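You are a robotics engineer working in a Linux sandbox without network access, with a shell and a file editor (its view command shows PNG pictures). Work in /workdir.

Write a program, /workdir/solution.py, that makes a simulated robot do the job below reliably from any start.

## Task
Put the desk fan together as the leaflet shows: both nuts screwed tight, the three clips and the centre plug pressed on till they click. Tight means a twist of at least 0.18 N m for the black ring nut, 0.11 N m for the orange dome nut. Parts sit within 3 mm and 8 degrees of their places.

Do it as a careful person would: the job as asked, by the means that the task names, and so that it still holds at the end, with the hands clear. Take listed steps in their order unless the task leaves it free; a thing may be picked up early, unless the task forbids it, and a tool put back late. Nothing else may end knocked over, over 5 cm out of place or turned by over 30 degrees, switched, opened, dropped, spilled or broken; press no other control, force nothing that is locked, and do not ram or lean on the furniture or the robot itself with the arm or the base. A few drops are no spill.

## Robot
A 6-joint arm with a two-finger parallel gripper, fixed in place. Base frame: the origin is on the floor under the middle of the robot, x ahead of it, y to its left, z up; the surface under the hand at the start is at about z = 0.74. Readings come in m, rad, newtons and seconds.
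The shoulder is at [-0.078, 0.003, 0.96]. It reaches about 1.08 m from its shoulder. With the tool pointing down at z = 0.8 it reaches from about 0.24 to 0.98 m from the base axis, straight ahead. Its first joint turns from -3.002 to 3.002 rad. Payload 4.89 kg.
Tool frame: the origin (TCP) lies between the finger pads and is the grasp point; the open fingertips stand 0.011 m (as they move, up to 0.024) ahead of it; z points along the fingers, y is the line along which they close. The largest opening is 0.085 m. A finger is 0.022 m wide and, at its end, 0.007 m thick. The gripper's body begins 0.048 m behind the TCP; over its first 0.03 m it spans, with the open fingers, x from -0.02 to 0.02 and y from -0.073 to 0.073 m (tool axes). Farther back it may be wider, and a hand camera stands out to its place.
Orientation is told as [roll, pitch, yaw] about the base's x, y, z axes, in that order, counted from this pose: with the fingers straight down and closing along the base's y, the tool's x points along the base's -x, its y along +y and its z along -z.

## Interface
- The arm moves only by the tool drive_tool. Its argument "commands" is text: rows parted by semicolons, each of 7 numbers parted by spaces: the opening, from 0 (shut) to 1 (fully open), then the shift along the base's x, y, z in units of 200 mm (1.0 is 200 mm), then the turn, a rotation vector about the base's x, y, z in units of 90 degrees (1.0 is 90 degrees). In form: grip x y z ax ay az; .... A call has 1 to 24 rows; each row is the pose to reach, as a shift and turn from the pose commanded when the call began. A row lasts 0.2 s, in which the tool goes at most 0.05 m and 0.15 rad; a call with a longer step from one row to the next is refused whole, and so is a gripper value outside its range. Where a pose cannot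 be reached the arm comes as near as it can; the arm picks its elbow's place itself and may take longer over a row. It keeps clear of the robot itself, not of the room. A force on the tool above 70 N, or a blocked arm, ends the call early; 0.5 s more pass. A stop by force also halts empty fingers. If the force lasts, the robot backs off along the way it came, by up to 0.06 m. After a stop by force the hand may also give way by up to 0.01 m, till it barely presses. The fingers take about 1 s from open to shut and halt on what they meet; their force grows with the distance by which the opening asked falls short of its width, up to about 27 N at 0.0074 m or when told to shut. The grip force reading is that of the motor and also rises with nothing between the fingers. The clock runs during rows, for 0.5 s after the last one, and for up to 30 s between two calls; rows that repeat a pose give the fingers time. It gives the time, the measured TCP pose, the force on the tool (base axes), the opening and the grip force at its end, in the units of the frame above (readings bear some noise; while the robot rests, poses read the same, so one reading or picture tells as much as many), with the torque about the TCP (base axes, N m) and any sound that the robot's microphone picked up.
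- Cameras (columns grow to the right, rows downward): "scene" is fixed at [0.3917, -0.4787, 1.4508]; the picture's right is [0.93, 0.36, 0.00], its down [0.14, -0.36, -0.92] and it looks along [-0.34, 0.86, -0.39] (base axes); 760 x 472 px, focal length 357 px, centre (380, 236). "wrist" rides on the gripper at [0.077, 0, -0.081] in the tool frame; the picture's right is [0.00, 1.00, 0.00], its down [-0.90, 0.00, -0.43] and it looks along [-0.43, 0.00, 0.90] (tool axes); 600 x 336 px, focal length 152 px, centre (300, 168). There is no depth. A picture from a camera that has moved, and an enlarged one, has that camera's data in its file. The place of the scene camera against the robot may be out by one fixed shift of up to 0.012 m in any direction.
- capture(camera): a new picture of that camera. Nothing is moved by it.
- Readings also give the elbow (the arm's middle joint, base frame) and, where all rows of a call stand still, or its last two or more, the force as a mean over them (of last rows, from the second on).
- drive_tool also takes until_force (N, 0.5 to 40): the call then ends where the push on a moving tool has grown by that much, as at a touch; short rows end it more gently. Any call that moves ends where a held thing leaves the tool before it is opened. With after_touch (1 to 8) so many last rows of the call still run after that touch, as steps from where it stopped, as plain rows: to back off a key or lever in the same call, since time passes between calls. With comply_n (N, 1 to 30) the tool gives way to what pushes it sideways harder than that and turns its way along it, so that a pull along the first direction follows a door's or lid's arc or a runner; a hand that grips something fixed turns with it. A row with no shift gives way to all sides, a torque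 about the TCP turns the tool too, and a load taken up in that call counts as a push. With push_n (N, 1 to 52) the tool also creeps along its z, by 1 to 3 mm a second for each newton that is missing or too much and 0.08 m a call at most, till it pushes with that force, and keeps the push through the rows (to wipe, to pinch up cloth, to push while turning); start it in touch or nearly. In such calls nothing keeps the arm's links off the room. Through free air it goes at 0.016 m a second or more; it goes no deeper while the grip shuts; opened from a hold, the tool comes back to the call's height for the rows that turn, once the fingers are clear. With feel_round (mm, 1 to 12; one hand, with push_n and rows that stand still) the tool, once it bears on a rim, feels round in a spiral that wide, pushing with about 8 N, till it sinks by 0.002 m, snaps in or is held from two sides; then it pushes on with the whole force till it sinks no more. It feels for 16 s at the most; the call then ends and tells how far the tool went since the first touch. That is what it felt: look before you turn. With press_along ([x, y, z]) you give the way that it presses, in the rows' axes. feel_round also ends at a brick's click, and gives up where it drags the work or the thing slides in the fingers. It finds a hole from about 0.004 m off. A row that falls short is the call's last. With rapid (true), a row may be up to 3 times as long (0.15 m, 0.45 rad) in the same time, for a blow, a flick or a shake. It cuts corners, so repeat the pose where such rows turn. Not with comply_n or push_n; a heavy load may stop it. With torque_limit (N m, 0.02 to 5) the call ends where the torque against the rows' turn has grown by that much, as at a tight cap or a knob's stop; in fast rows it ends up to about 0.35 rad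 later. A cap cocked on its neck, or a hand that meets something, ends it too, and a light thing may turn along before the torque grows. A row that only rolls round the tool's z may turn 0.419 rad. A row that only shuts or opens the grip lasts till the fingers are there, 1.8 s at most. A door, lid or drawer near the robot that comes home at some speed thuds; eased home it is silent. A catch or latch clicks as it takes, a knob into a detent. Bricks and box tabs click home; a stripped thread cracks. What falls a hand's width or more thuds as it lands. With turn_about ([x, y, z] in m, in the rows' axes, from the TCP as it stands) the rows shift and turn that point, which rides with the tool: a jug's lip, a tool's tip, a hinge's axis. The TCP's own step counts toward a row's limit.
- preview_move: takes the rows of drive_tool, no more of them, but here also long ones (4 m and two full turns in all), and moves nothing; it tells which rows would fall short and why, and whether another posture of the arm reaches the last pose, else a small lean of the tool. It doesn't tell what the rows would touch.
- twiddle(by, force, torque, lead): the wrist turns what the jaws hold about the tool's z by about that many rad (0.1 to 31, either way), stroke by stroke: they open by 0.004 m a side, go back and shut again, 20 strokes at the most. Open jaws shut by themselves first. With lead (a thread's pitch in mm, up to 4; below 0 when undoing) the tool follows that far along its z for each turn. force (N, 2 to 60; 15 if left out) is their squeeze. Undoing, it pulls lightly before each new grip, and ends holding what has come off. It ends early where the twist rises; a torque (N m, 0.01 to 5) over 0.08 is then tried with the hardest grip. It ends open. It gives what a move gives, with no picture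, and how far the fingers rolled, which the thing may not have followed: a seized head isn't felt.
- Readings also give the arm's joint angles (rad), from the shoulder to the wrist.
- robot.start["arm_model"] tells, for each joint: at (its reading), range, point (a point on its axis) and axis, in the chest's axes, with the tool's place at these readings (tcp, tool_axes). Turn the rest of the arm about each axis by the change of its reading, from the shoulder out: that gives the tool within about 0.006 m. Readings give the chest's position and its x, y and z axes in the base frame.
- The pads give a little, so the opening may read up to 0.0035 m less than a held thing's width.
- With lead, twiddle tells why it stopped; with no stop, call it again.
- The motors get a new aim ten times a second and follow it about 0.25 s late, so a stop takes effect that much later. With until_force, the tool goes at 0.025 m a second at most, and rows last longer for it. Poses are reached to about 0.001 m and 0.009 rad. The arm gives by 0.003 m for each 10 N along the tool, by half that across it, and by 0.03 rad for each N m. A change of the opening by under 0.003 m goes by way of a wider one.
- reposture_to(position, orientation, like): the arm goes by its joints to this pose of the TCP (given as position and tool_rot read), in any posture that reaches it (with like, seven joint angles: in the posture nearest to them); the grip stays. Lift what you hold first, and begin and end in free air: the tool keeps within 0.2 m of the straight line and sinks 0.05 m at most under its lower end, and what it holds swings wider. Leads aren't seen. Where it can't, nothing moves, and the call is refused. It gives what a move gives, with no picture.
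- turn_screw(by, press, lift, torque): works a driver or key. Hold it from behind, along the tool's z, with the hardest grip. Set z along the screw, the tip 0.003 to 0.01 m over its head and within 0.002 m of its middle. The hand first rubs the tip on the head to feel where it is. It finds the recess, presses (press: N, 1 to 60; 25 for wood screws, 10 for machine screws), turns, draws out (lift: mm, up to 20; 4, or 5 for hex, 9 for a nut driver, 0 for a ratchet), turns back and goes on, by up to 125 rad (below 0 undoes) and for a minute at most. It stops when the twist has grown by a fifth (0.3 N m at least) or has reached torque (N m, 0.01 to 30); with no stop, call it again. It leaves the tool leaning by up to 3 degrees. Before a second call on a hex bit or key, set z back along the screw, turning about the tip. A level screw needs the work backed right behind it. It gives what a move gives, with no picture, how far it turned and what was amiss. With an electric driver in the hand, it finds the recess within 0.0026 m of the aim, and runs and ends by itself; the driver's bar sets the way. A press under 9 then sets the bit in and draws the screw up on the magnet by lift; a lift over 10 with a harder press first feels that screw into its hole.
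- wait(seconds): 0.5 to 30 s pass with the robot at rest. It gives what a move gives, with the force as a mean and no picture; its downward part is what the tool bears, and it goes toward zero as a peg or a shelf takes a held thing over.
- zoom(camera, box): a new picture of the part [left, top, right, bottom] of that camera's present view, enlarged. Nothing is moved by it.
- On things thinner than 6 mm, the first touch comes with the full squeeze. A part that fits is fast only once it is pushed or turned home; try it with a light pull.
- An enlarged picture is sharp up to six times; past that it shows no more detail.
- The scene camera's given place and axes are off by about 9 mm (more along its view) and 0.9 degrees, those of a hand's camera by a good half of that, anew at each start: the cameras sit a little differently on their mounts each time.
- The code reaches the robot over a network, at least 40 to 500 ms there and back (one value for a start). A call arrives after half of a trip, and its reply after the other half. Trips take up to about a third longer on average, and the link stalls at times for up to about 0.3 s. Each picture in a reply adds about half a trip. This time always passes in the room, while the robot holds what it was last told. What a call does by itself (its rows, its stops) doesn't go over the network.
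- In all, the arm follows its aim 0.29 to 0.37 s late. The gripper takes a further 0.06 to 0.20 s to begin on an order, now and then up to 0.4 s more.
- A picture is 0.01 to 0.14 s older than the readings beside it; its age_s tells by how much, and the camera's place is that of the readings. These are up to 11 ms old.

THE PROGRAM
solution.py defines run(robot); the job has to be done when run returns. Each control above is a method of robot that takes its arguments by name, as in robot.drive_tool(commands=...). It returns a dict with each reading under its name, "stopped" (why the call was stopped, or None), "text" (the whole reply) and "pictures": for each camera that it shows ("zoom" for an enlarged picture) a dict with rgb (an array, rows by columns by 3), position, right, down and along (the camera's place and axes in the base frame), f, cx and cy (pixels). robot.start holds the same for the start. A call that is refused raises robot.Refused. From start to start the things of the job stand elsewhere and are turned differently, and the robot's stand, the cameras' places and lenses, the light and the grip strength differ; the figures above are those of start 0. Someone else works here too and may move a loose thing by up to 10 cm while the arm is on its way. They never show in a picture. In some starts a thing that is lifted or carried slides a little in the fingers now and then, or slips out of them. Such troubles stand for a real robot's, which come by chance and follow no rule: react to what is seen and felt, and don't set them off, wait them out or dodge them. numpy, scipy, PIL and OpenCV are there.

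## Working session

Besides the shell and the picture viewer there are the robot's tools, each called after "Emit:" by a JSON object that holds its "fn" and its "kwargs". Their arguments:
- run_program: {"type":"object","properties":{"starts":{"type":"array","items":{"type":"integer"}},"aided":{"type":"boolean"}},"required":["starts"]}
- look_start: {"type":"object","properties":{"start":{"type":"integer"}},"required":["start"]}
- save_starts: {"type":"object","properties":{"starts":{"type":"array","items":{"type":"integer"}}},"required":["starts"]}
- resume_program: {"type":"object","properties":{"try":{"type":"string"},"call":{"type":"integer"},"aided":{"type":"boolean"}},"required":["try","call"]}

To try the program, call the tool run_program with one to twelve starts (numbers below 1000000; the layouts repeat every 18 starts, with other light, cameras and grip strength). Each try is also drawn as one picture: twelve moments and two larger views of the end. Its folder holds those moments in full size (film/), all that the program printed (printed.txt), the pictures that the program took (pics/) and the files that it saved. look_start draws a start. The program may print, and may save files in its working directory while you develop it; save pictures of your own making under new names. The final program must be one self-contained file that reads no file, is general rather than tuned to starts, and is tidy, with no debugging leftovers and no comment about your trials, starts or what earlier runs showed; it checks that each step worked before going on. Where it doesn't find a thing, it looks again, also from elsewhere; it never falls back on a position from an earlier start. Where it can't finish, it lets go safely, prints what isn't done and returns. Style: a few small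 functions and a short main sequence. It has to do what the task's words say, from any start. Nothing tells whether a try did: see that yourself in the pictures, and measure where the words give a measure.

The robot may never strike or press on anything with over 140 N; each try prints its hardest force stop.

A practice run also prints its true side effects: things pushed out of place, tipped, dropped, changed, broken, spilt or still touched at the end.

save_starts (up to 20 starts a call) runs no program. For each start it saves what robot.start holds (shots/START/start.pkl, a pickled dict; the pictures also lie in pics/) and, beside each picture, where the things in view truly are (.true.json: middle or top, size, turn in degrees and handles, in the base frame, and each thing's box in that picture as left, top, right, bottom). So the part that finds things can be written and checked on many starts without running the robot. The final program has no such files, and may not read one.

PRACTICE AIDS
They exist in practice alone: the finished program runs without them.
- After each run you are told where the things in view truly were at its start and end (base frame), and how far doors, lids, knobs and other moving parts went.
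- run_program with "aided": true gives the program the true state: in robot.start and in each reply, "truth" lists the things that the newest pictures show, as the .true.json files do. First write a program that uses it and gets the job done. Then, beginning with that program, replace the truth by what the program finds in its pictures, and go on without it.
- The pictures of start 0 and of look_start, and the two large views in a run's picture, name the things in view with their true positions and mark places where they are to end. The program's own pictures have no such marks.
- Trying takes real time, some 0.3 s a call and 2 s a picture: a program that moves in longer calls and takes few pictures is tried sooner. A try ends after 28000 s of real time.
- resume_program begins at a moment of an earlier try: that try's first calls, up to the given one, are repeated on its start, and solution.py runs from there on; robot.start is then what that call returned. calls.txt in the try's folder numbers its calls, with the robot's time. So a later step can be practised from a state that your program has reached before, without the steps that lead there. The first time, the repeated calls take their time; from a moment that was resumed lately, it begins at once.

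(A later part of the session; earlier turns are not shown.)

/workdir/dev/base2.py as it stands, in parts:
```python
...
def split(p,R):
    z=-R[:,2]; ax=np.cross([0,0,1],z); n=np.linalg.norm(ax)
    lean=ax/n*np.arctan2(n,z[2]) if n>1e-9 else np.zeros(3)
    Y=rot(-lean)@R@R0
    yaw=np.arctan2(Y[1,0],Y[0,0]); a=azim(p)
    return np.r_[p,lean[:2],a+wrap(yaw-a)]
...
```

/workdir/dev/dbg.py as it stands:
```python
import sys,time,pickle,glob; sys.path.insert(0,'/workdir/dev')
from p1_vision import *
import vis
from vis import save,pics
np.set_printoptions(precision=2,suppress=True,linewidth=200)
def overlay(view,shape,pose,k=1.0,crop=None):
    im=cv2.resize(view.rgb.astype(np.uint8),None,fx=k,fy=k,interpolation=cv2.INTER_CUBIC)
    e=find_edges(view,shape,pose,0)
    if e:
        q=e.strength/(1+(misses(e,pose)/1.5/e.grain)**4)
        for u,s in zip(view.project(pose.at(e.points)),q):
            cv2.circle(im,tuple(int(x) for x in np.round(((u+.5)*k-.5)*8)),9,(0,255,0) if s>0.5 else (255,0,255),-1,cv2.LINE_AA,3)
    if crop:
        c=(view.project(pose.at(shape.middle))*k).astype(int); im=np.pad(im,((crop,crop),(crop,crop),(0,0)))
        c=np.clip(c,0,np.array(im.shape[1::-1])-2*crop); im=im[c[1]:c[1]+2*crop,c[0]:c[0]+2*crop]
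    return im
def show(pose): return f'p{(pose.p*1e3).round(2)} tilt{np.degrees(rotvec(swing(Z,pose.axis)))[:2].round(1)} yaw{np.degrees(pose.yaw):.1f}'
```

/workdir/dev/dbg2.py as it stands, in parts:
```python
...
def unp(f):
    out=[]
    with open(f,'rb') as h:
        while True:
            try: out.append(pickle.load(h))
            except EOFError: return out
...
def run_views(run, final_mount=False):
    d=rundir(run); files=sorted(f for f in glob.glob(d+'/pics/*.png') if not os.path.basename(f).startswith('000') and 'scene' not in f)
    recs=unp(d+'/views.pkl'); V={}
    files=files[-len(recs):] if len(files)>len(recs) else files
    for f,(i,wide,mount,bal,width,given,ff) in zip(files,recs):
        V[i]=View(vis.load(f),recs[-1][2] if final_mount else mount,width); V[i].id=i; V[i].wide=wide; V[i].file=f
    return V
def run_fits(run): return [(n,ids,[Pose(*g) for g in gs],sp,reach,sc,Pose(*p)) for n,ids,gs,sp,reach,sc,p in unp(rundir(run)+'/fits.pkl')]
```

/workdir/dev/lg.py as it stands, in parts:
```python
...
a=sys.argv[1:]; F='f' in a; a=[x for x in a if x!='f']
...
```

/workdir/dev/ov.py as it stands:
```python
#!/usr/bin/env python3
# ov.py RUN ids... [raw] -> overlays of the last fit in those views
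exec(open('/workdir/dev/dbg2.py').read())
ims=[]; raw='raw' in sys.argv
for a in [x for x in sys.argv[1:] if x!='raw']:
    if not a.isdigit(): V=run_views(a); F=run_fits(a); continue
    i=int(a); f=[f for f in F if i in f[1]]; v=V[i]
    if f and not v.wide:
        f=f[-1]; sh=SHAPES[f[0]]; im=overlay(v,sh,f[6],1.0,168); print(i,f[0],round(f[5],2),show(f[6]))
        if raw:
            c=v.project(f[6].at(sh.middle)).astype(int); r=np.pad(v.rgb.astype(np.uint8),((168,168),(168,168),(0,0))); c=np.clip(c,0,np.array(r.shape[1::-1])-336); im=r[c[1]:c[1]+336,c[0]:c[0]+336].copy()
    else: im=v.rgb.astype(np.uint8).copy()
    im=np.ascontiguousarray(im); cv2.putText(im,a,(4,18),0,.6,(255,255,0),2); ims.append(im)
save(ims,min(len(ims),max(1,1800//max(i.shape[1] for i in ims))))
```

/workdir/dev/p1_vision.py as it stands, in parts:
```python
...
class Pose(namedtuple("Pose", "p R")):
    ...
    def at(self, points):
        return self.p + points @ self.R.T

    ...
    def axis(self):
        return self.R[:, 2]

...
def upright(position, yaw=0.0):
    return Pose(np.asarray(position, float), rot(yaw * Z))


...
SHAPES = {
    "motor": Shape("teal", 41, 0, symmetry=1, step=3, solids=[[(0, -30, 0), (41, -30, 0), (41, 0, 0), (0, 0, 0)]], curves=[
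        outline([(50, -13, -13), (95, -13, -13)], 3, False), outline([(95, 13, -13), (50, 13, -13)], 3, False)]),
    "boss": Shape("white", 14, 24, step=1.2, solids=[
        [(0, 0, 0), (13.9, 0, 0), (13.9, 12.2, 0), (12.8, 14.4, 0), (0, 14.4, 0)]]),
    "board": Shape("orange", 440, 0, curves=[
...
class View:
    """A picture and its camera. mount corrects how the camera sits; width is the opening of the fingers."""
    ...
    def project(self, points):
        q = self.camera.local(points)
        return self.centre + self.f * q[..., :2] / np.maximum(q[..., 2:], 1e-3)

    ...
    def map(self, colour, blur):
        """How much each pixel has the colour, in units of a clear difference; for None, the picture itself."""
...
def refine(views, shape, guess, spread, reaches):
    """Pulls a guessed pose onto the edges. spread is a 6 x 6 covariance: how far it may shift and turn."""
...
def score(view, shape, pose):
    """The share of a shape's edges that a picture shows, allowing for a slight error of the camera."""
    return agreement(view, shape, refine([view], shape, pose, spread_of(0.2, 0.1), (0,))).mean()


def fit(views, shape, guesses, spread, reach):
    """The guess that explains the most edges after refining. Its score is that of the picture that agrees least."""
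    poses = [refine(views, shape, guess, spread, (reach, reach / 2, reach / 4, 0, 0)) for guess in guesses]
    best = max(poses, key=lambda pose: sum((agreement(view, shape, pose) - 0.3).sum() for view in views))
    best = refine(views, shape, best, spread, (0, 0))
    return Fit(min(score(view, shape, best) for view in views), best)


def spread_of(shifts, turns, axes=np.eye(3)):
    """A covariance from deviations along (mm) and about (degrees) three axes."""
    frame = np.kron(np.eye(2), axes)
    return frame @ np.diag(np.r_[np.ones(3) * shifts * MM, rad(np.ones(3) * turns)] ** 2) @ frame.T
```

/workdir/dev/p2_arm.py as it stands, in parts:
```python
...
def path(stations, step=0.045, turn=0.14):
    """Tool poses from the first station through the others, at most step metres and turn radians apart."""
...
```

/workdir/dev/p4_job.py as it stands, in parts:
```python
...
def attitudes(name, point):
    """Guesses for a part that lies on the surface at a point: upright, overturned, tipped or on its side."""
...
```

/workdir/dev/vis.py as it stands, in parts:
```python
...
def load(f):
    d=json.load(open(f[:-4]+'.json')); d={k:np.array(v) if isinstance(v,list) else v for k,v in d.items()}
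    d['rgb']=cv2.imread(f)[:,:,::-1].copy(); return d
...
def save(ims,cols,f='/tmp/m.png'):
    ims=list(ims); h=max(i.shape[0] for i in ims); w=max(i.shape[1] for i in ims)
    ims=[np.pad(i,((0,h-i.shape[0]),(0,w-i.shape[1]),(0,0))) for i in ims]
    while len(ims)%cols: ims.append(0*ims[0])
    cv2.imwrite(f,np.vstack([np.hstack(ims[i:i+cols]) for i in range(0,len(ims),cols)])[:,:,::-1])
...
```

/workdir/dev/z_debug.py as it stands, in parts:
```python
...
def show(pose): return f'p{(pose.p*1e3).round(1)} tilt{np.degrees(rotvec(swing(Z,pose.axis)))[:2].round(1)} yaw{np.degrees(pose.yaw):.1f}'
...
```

```bash
cd /workdir && python3 - <<'E'
exec(open('/workdir/dev/dbg2.py').read())
V=run_views('018_start62'); F=run_fits('018_start62')
ims=[]
for i in (55,56,57,60):
    v=V[i]; print(i,v.wide,v.camera.p, v.f)
    ims.append(v.rgb.astype(np.uint8))
save(ims,2)
E
cat dev/dbg2.py
```

```text
55 False [0.11 0.45 0.96] 348.3
56 False [0.21 0.55 0.96] 346.4
57 False [0.11 0.45 0.89] 267.7
60 False [0.37 0.61 1.05] 346.4
import sys,time,pickle,glob; sys.path.insert(0,'/workdir/dev')
import os
exec(''.join(open('/workdir/dev/'+f).read() for f in ('p1_vision.py','p2_arm.py','p3_bench.py','p4_job.py') if os.path.exists('/workdir/dev/'+f)))
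import vis
from vis import save,pics
exec(open('/workdir/dev/dbg.py').read().split('from vis import save,pics')[1])
LAY=pickle.load(open('/workdir/dev/layouts.pkl','rb'))
def short(n): return next((k for k in ('back guard','front guard','rotor','ring nut','dome nut','clip','plug') if k in n),None)
def unp(f):
    out=[]
    with open(f,'rb') as h:
        while True:
            try: out.append(pickle.load(h))
            except EOFError: return out
def rundir(run): return sorted(glob.glob(f'/workdir/runs/{run}*'))[0]
def run_views(run, final_mount=False):
    d=rundir(run); files=sorted(f for f in glob.glob(d+'/pics/*.png') if not os.path.basename(f).startswith('000') and 'scene' not in f)
    recs=unp(d+'/views.pkl'); V={}
    files=files[-len(recs):] if len(files)>len(recs) else files
    for f,(i,wide,mount,bal,width,given,ff) in zip(files,recs):
        V[i]=View(vis.load(f),recs[-1][2] if final_mount else mount,width); V[i].id=i; V[i].wide=wide; V[i].file=f
    return V
def run_fits(run): return [(n,ids,[Pose(*g) for g in gs],sp,reach,sc,Pose(*p)) for n,ids,gs,sp,reach,sc,p in unp(rundir(run)+'/fits.pkl')]
```

View /tmp/m.png

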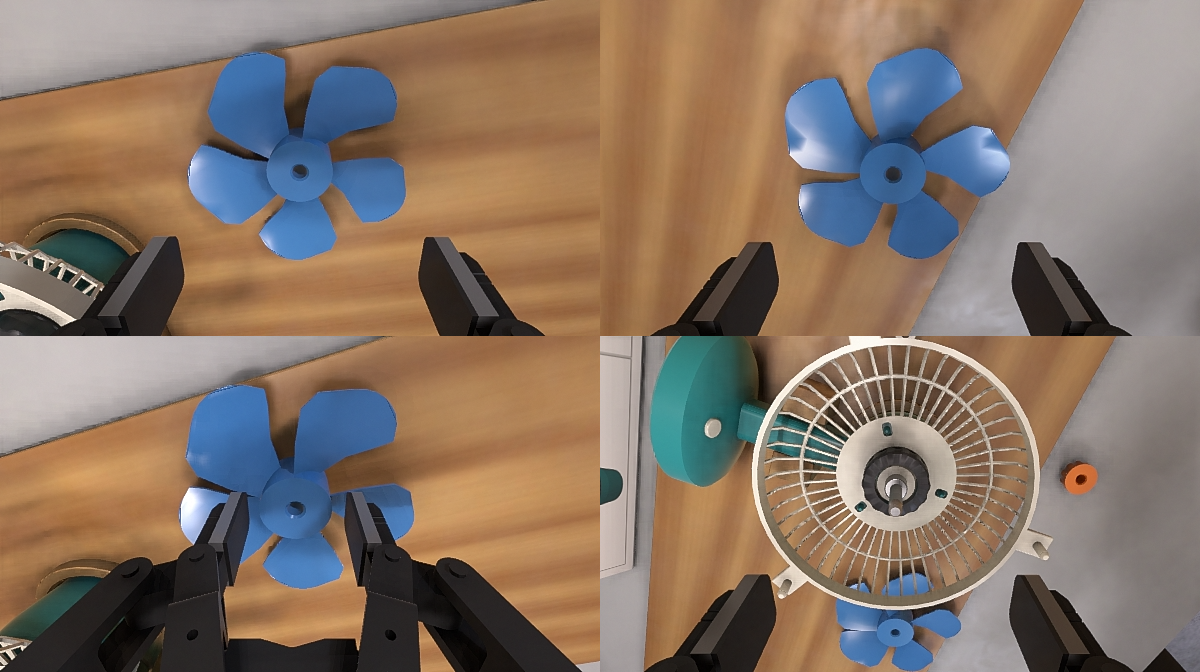

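```bash
cd /workdir && python3 dev/lg.py 018_start62 275 300 f | grep rotor; python3 - <<'E'
exec(open('/workdir/dev/dbg2.py').read())
V=run_views('018_start62'); F=run_fits('018_start62')
ims=[]; sh=SHAPES['rotor']
for ids in ((43,44),(55,56)):
    f=[f for f in F if f[1]==list(ids)][-1]; vs=[V[i] for i in ids]
    pt=np.r_[f[6].p[:2],0.752]
    for flip in (0,1):
        g=[a for a in attitudes('rotor',pt) if (a.axis[2]<0)==flip]
        r=fit(vs,sh,g,spread_of(10,15),0.006); print(ids,flip,r.score,show(r.pose))
        ims.append(overlay(vs[0],sh,r.pose,1.0,168))
save(ims,4)
E
```

```text
275 > mount rotor
278 > put_on rotor False
289 rotor [43, 44] 0.78 p[-115 497.3 752.3] tilt[0 0.1] yaw45.1
296 rotor [43, 44, 45] 0.79 p[-115.1 497.3 752.2] tilt[0 0.2] yaw45.1
(43, 44) 0 0.7753658452250437 p[-115.07  497.27  752.27] tilt[0.1 0.1] yaw45.1
(43, 44) 1 0.23546929471635014 p[-115.    497.05  774.17] tilt[-172.6  -50.1] yaw-26.6
(55, 56) 0 0.43205867703324047 p[130.66 524.92 751.89] tilt[1.1 0.1] yaw14.9
(55, 56) 1 0.48199807080207696 p[130.68 524.37 778.43] tilt[-156.7  -88.2] yaw50.6
```

View /tmp/m.png

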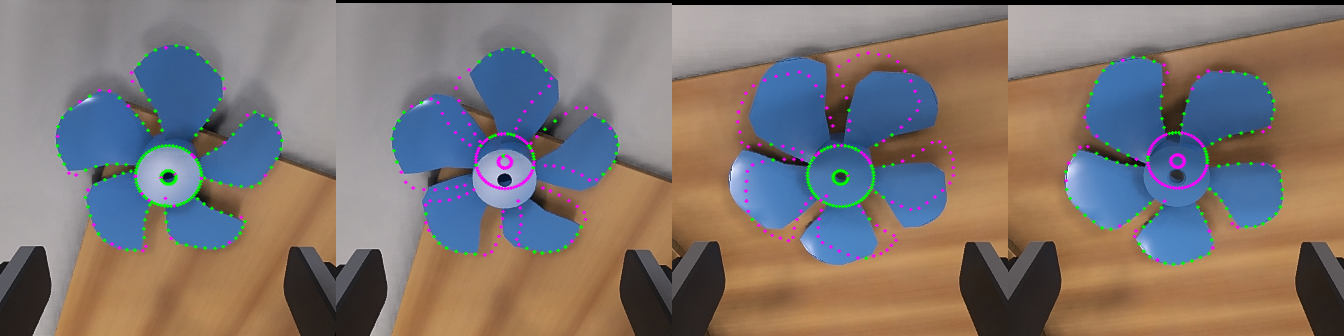

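```bash
cd /workdir; grep spots runs/018_start57/log.txt | head -5 | cut -c1-260; echo; grep -E "spots|survey|> mount" runs/018_start56/log.txt | sed -n '1,7p;20,45p' | cut -c1-200; python3 dev/lg.py 018_start58 670 771 f | grep -v moved| cut -c1-110
```

```text
   36   spots 12 back :2.0(533 485) ring :2.7(516 165) rotor:1.6(276 412) dome :0.6(256 497),0.5(483 407) front:0.4(556 185) clip: plug:
   40   spots 13 back :2.0(533 485) ring :2.7(516 165) rotor:1.7(279 417) dome :2.1(819 -52),0.6(256 497) front:0.3(829 147) clip:1.5(786 -22),1.0(629 122),0.7(709 182) plug:2.2(696 -17)
   45   spots 14 back :2.1(539 481) ring :2.1(521 163) rotor:1.7(279 417) dome :2.1(819 -52),0.9(944 201) front:1.7(851 163) clip:1.5(786 -22),1.4(626 121),0.9(709 181) plug:2.2(691 -21)
   50   spots 15 back :2.1(539 481) ring :2.7(520 161) rotor:1.7(279 417) dome :2.4(820 -53),0.8(606 546) front:0.4(575 183) clip:1.1(625 123),1.0(785 -23),0.9(709 181) plug:2.2(693 -16)
   55     spots 16 back :2.2(534 482) ring :2.7(520 161) rotor:1.7(279 417) dome :2.4(820 -53),0.6(900 241) front:0.4(575 183) clip:1.1(625 123),1.0(785 -23),0.9(709 181) plug:2.2(693 -16)

   27  > survey ((-0.03, 0.29, 0), (-0.06, 0, 0), (0.15, -0.08, 90), (-0.03, -0.29, 0))
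   31   spots 12 back :1.7(184 619) ring :2.1(252 367) rotor:1.5(122 382) dome :0.8(204 529),0.5(254 537) front: clip:0.4(89 334),0.4(107 337),0.3(119 412) plug:0.3(422 427)
   35   spots 13 back :1.7(184 619) ring :2.0(256 367) rotor:1.5(121 384) dome :0.8(476 649),0.8(204 529) front:0.6(558 602) clip:1.9(793 422),1.0(421 427),0.3(106 429) plug:0.4(616 369)
   39   spots 14 back :2.2(189 621) ring :2.0(256 367) rotor:1.5(121 384) dome :0.8(476 649),0.8(204 529) front:1.3(584 621) clip:1.9(793 422),1.4(419 421),0.3(106 429) plug:0.5(617 369)
   44   spots 15 back :2.2(189 621) ring :2.0(256 367) rotor:1.5(121 384) dome :2.6(834 480),0.8(476 649) front:0.3(826 535) clip:1.7(616 368),1.4(791 420),1.4(419 425) plug:2.1(809 590)
   44  < survey ()
   48    spots 16 back :2.2(189 621) ring :3.0(257 367) rotor:1.5(121 384) dome :2.6(834 480),0.8(476 649) front:0.3(826 535) clip:2.2(617 369),1.9(422 427),1.4(791 420) plug:2.1(809 590)
  474     spots 82 front:2.1(574 607) clip:9.0(461 349),2.0(793 417),1.9(614 366) plug:2.2(811 592)
  512  > mount clip
  517     spots 91 clip:2.1(463 351),2.0(793 417),1.9(614 366) plug:2.2(811 592)
  552  > mount clip
  558     spots 99 clip:1.9(615 370),1.8(790 423) plug:2.2(811 592)
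  594  > mount clip
  600     spots 107 clip:2.0(616 367) plug:2.2(811 592)
  636  > mount plug
  643     spots 116 plug:2.2(811 590)
  648     spots 119 plug:2.2(810 598)
  653     spots 120 plug:2.2(810 598)
  656     spots 121 plug:2.2(810 598)
  660     spots 122 plug:2.2(810 598)
  660     > survey ((-0.03, 0.29, 0), (-0.06, 0, 0), (0.15, -0.08, 90), (-0.03, -0.29, 0))
  662      spots 123 plug:2.2(810 598)
  665      spots 124 plug:2.2(810 598)
  669      spots 125 plug:2.2(810 598)
  673      spots 126 plug:2.1(809 591)
  673     < survey ()
  676     spots 127 plug:2.2(809 598)
  680     spots 130 plug:2.3(810 592)
  686     spots 131 plug:2.3(810 592)
  689     spots 132 plug:2.3(810 592)
  715     > survey ((0.08, -0.42, 90), (-0.13, -0.22, 0), (-0.13, 0.22, 0), (0.08, 0.42, -90), (0.12, 0.1, -90), (0, -0.15, 90))
  720      spots 140 plug:2.0(809 590)
  724      spots 141 plug:2.0(809 590)
676 plug [110, 111] 0.71 p[616.6 434.2 742.1] tilt[-15.9 29.7] yaw6.5
676 < plan p[632.9 443 769.9] lean[-16 30] yaw68 0.051000000000000004 skew -0
682 plug [110, 111, 112] 0.73 p[616.5 434.3 742.3] tilt[-15.7 29.7] yaw6.5
686 ! p[634.8 443.6 772.9] lean[-16 30] yaw68 w 0.0505 FORCE
689 < pick False
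689 < put_on False
689 > put_on plug False
697 plug [114, 115] 0.72 p[616.7 434.2 742.1] tilt[-15.7 29.5] yaw3.4
697 < plan p[632.9 442.8 769.9] lean[-16 30] yaw-112 0.051000000000000004 skew 0
704 plug [114, 115, 116] 0.70 p[616.7 434.3 742 ] tilt[-15.6 29.5] yaw4.5
708 ! p[633.5 443.8 772.8] lean[-16 30] yaw-112 w 0.0504 FORCE
711 < pick False
711 < put_on False
711 > put_on plug False
719 plug [118, 119] 0.83 p[616.7 434.1 741.9] tilt[-15.8 29.4] yaw-7.6
719 < plan p[629.1 436.6 772 ] lean[5 16] yaw55 0.051000000000000004 skew -24
727 plug [118, 119, 120] 0.82 p[616.7 434.2 742.1] tilt[-16 29.3] yaw-7.2
734 plug [121] 0.66 p[617.6 433.6 741.9] tilt[-16.9 27.6] yaw-5.3
734 < grip T w 0.0388 [5.9 -0.5 31.7] skew -23.9
741 plug [122] 0.72 p[398.4 583.4 910.4] tilt[0.3 -0.2] yaw-10.6
741 < grip T w 0.0388 [5.9 -0.6 31.7] skew -23.9
747 ! p[394.3 577.4 925.1] lean[20 -13] yaw52 w 0.0388 FORCE
747 plug [123] 0.71 p[398.5 583.7 893.8] tilt[0 0] yaw-11.1
747 < grip T w 0.0388 [5.9 -0.6 31.7] skew -23.9
754 < put_on T
754 > press plug p[398.5 583.9 888 ] tilt[0 0] yaw88.9
764 ! p[398.4 585.1 933.6] lean[0 -0] yaw48 w 0.0001 heard: snap
770 plug [124] 0.89 p[398.1 583.7 887.8] tilt[0.1 -0.1] yaw88.9
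771 mount [-0.1 0.1 -0.5 2.4 4.5 3.4]
```

```bash
cd /workdir && python3 dev/lg.py 018_start56 640 787 f | grep -v moved| cut -c1-110;  python3 dev/lg.py 018_start60 630 720 f | grep -v moved| cut -c1-110; python3 dev/ov.py 018_start56 117 118 128 129 018_start57 15
```

```text
648 plug [117, 118] 0.29 p[806.2 587.9 755.8] tilt[-9.5 9.4] yaw-1.5
680 plug [128, 129] 0.33 p[808 590.3 759.9] tilt[1 0.6] yaw-3.4
689 > seen_on_fan plug
699 plug [134, 135] 0.00 p[360.8 603.9 886.9] tilt[-5.4 36 ] yaw9.1
707 plug [136, 137] 0.06 p[416.1 615 872.6] tilt[-69.8 -123.4] yaw-53.8
715 plug [138, 139] 0.04 p[388.2 539.1 902.5] tilt[11.5 29.2] yaw-9.0
750 plug [147, 148] 0.88 p[808.2 589.6 751.8] tilt[-0.2 0.1] yaw6.0
750 < plan p[803.8 587.1 784.5] lean[8 -14] yaw30 0.051000000000000004 skew -16
756 plug [147, 148, 149] 0.86 p[808.2 589.6 752.1] tilt[-0.3 0.3] yaw3.7
761 plug [150] 0.83 p[808.1 589.9 752 ] tilt[0.6 0.5] yaw3.7
761 < grip T w 0.0387 [4.4 0 33.2] skew -15.9
768 plug [151] 0.87 p[398 534.5 908.6] tilt[-0.8 -0.7] yaw19.0
768 < grip T w 0.0387 [4.4 0.1 33.2] skew -16.1
776 ! p[395.1 531.2 926.8] lean[11 -11] yaw46 w 0.0387 FORCE
776 plug [152] 0.80 p[398.7 535.2 893.6] tilt[0.2 0.8] yaw18.9
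776 < grip T w 0.0387 [4.4 0.1 33.2] skew -16.0
779 ! p[395.1 531.2 921.2] lean[12 -12] yaw46 w 0.0387 heard: snap
782 < put_on T
785 plug [153] 0.84 p[399.2 535.5 887.5] tilt[0.2 -0.4] yaw89.0
787 mount [0.4 4.4 -0.5 -0.2 -7.1 5.1]
636 front guard [82, 83] 0.05 p[304.6 434.9 808 ] tilt[100.8 -134 ] yaw163.6
653 front guard [86, 87] 0.01 p[737.2 471.6 811.8] tilt[95.6 -145.4] yaw-145.9
684 front guard [94, 95] 0.72 p[500.2 608.1 752.2] tilt[-0 0.1] yaw22.3
684 < plan p[500.3 608.1 809.8] lean[-0 0] yaw42 0.0550 skew -0
694 front guard [94, 95, 96] 0.72 p[500.3 608.1 752.1] tilt[-0 0] yaw22.3
700 front guard [97] 0.68 p[500.1 608.3 751.8] tilt[0 0] yaw22.3
700 < grip T w 0.0429 [0.5 -0.2 58.5] skew 0.2
707 front guard [98] 0.62 p[303 538 892.2] tilt[-0 -0.1] yaw31.7
707 < grip T w 0.0429 [0.5 -0.2 58.7] skew 0.1
716 front guard [99] 0.60 p[302 536.9 853.7] tilt[0 0] yaw32.1
716 < grip T w 0.0429 [0.6 -0.2 58.6] skew 0.1
117 plug 0.29 p[806.24 587.85 755.83] tilt[-9.5  9.4] yaw-1.5
118 plug 0.29 p[806.24 587.85 755.83] tilt[-9.5  9.4] yaw-1.5
128 plug 0.33 p[807.99 590.25 759.94] tilt[1.  0.6] yaw-3.4
129 plug 0.33 p[807.99 590.25 759.94] tilt[1.  0.6] yaw-3.4
```

View /tmp/m.png

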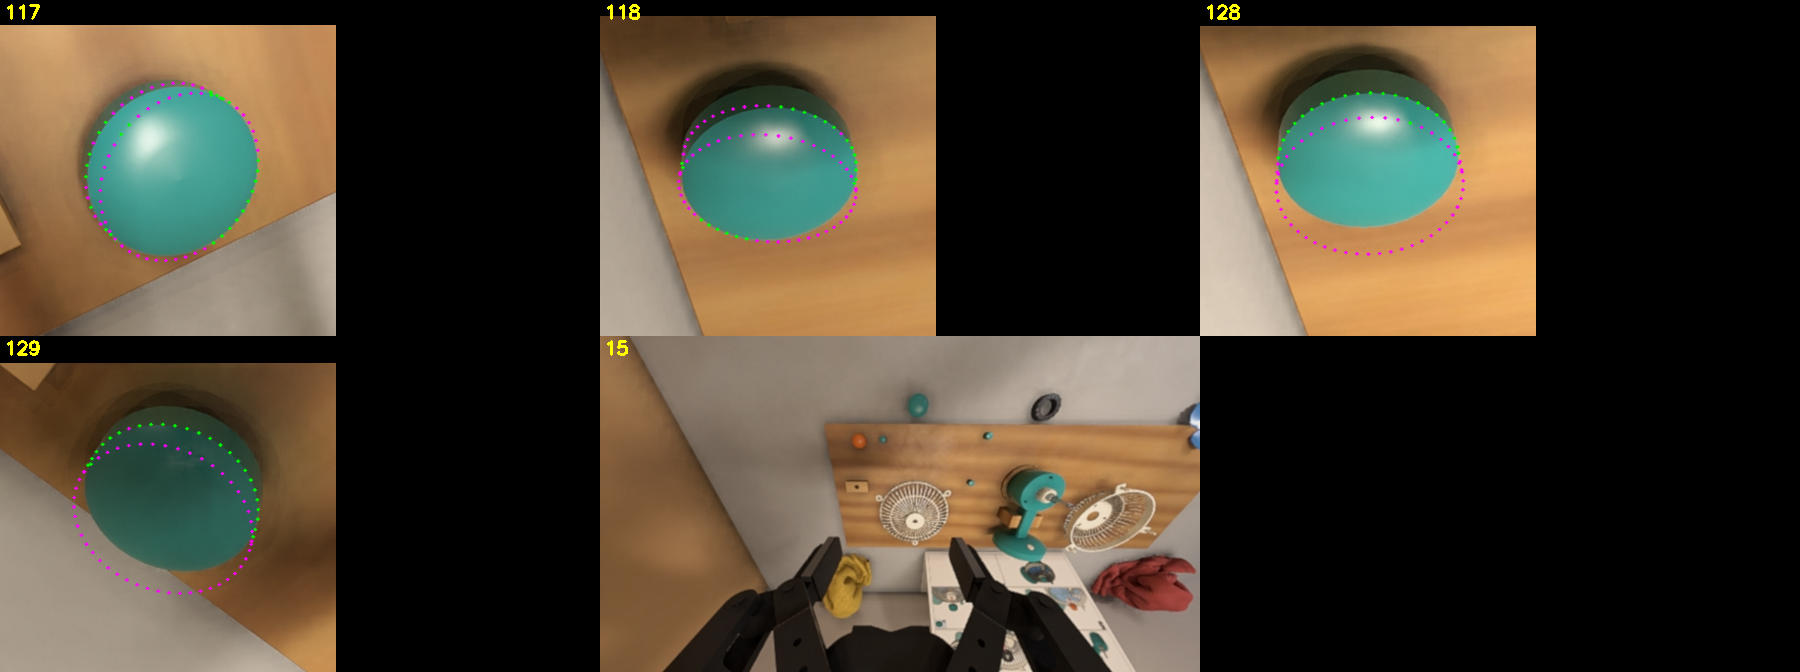

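```bash
cd /workdir && python3 - <<'E'
exec(open('/workdir/dev/dbg2.py').read())
V=run_views('018_start56'); F=run_fits('018_start56'); sh=SHAPES['plug']
true=upright([.8082,.5896,.7518])
ims=[]
for ids in ([117,118],[128,129]):
    fs=[f for f in F if f[1]==ids]; vs=[V[i] for i in ids]
    print([ (round(f[5],2),show(f[6])) for f in fs], 'guess',show(fs[0][2][0]))
    print('true',[round(score(v,sh,true),2) for v in vs])
    p=fs[0][2][0]
    for r in (.0079,.004,.002,0,0):
        p=refine(vs,sh,p,spread_of(10,15),(r,)); print(r,show(p))
    for v in vs:
        im=v.map('teal',1); ims.append(np.dstack([np.clip(im*100,0,255).astype(np.uint8)]*3)[:,130:470])
save(ims,4)
E
```

```text
[(np.float64(0.25), 'p[809.75 592.91 782.69] tilt[153.2 -67.3] yaw-51.2'), (np.float64(0.31), 'p[809.68 592.96 782.68] tilt[153.8 -65.9] yaw-51.2'), (np.float64(0.29), 'p[806.24 587.85 755.83] tilt[-9.5  9.4] yaw-1.5')] guess p[811.08 590.88 751.71] tilt[0. 0.] yaw0.0
true [np.float64(0.74), np.float64(0.89)]
0.0079 p[807.44 587.04 754.96] tilt[-14.3   4.8] yaw5.3
0.004 p[807.38 587.31 754.78] tilt[-13.4   4.5] yaw-13.5
0.002 p[807.32 587.42 754.67] tilt[-13.2   5.1] yaw-20.2
0 p[807.25 587.36 755.15] tilt[-12.9   5.5] yaw-21.0
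0 p[807.22 587.3  755.2 ] tilt[-13.1   5.7] yaw-17.3
[(np.float64(0.32), 'p[810.04 592.72 782.99] tilt[140.2 -90.9] yaw104.1'), (np.float64(0.26), 'p[810.29 592.11 783.21] tilt[ 116.9 -120. ] yaw86.2'), (np.float64(0.33), 'p[807.99 590.25 759.94] tilt[1.  0.6] yaw-3.4')] guess p[809.4  598.71 751.71] tilt[0. 0.] yaw0.0
true [np.float64(0.87), np.float64(0.84)]
0.0079 p[805.57 591.   752.85] tilt[-7.5 13.8] yaw-11.3
0.004 p[806.45 588.67 755.12] tilt[-6.9  7.8] yaw14.6
0.002 p[805.5  588.92 755.51] tilt[-5.9 11.7] yaw-16.8
0 p[805.72 588.61 755.65] tilt[-6.5 11.7] yaw-18.2
0 p[805.78 588.52 755.63] tilt[-7.  11.8] yaw-19.0
```

View /tmp/m.png

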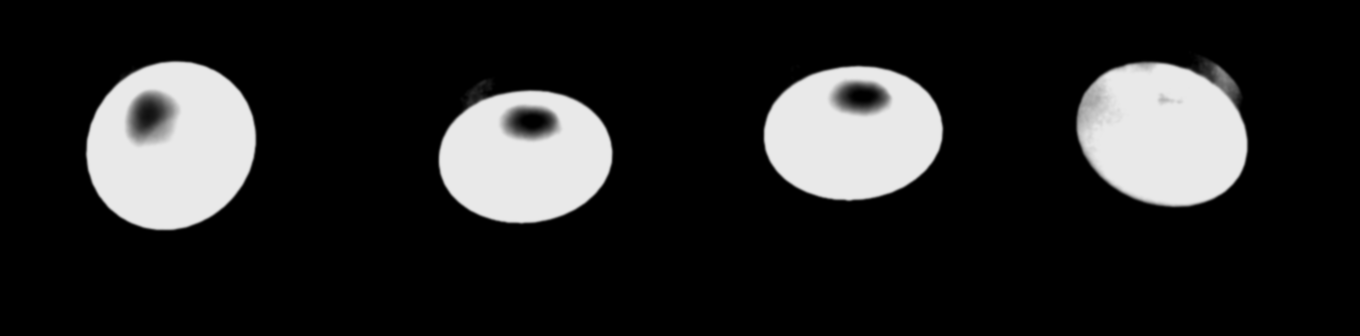

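```bash
cd /workdir && python3 dev/lg.py 017_start44 250 420 f | grep "dome" | head -8 | cut -c1-100; python3 dev/lg.py 018_start71 515 700 f | grep "clip \[" | cut -c1-100 | head -20
```

```text
279 > mount dome nut
290 dome nut [56, 57] 0.73 p[335.9 424.9 745.3] tilt[0.1 3.4] yaw-3.9
298 dome nut [56, 57, 58] 0.67 p[336.2 425 745.2] tilt[0.6 0 ] yaw-3.9
303 dome nut [59] 0.70 p[336.4 424.7 745.2] tilt[-1.1 0.3] yaw-3.8
308 dome nut [60] 0.76 p[299.9 585.7 884.6] tilt[-0.3 0.2] yaw-10.5
318 dome nut [61] 0.67 p[302.3 589.1 875.1] tilt[0 -0] yaw-10.6
319 dome nut [62] 0.61 p[299.3 586.3 876.3] tilt[0 0] yaw-10.6
325 dome nut [63] 0.65 p[299.4 585.9 876.5] tilt[0 0] yaw-10.5
526 clip [95, 96] 0.83 p[517.9 381.8 755.4] tilt[-27.6 -177.4] yaw-7.2
534 clip [95, 96, 97] 0.77 p[517.9 381.7 755.7] tilt[71.3 -164.7] yaw58.9
550 clip [99, 100] 0.76 p[517.9 381.6 755.4] tilt[143.3 -106.8] yaw102.0
557 clip [99, 100, 101] 0.75 p[518 381.6 755.9] tilt[150 -98] yaw109.6
574 clip [103, 104] 0.87 p[517.7 381.6 755.7] tilt[-125 -128.8] yaw-102.3
580 clip [103, 104, 105] 0.78 p[517.7 381.6 755.9] tilt[-146.1 -104.6] yaw-122.7
598 clip [108, 109] 0.81 p[517.9 381.8 755.6] tilt[-56.5 -170.1] yaw-44.8
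606 clip [108, 109, 110] 0.81 p[517.8 381.7 755.9] tilt[81 -160.4] yaw45.6
622 clip [112, 113] 0.85 p[518 381.7 755.7] tilt[92.6 -154 ] yaw66.1
630 clip [112, 113, 114] 0.83 p[518 381.6 756 ] tilt[-179.7 2.2] yaw-177.8
646 clip [116, 117] 0.81 p[517.7 381.8 755.7] tilt[-135.1 118.7] yaw100.3
660 clip [116, 117, 118] 0.81 p[517.8 381.8 755.7] tilt[-26.4 177.6] yaw19.6
666 clip [119] 0.62 p[517.5 381.7 755.7] tilt[-1.4 179.8] yaw3.3
673 clip [120] 0.65 p[533.3 342.1 760.6] tilt[-82.1 -36.4] yaw-145.7
689 clip [123, 124] 0.75 p[533.7 341.4 746 ] tilt[-79.4 -33.6] yaw32.1
696 clip [123, 124, 125] 0.71 p[533.7 341.4 746 ] tilt[-79.3 -33.8] yaw32.1
```

```bash
cd /workdir && python3 dev/ov.py 017_start44 56 57 58 59 60 018_start71 95 96 103 104 119 raw >/dev/null
```

```text
(no output)
```

View /tmp/m.png

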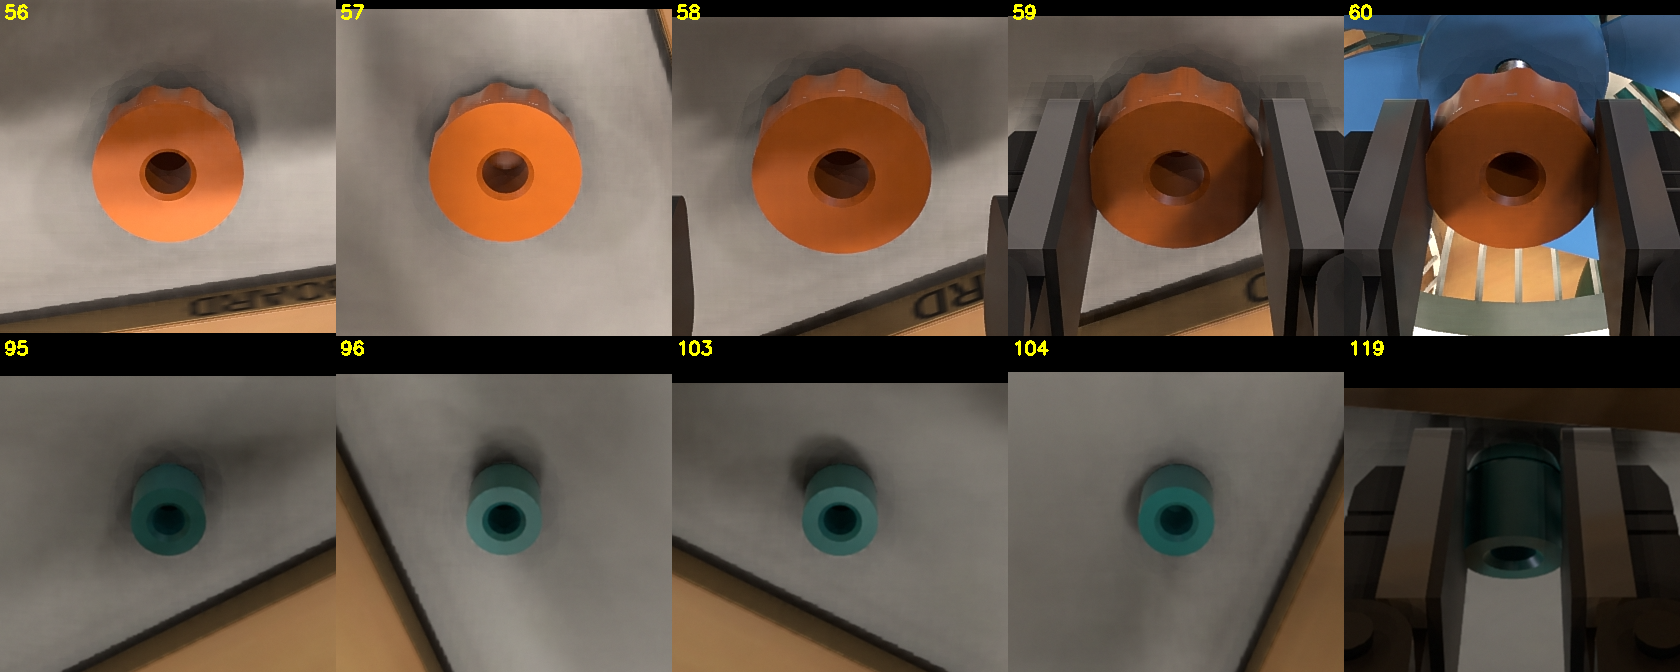

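```bash
cd /workdir && python3 - <<'E'
exec(open('/workdir/dev/dbg2.py').read())
ims=[]
for d in sorted(glob.glob('/workdir/runs/01[78]*')):
    r=d.split('/')[-1]; F=run_fits(r); f=[f for f in F if f[0]=='ring nut' and len(f[1])==3][-1]
    recs=unp(d+'/views.pkl'); files=sorted(x for x in glob.glob(d+'/pics/*.png') if not os.path.basename(x).startswith('000') and 'scene' not in x)
    v=View(vis.load(files[f[1][2]-1]),recs[f[1][2]-1][2],.05)
    c=v.project(f[6].at(SHAPES['ring nut'].middle)).astype(int); im=np.pad(v.rgb,((140,140),(140,140),(0,0)))[c[1]:c[1]+280,c[0]:c[0]+280]
    im=np.ascontiguousarray((255*(im/255)**.6).astype(np.uint8)); cv2.putText(im,'L%d'%(int(r.split('start')[1])%18),(4,18),0,.6,(255,255,0),2); ims.append(im)
save(ims,6)
E
```

```text
(no output)
```

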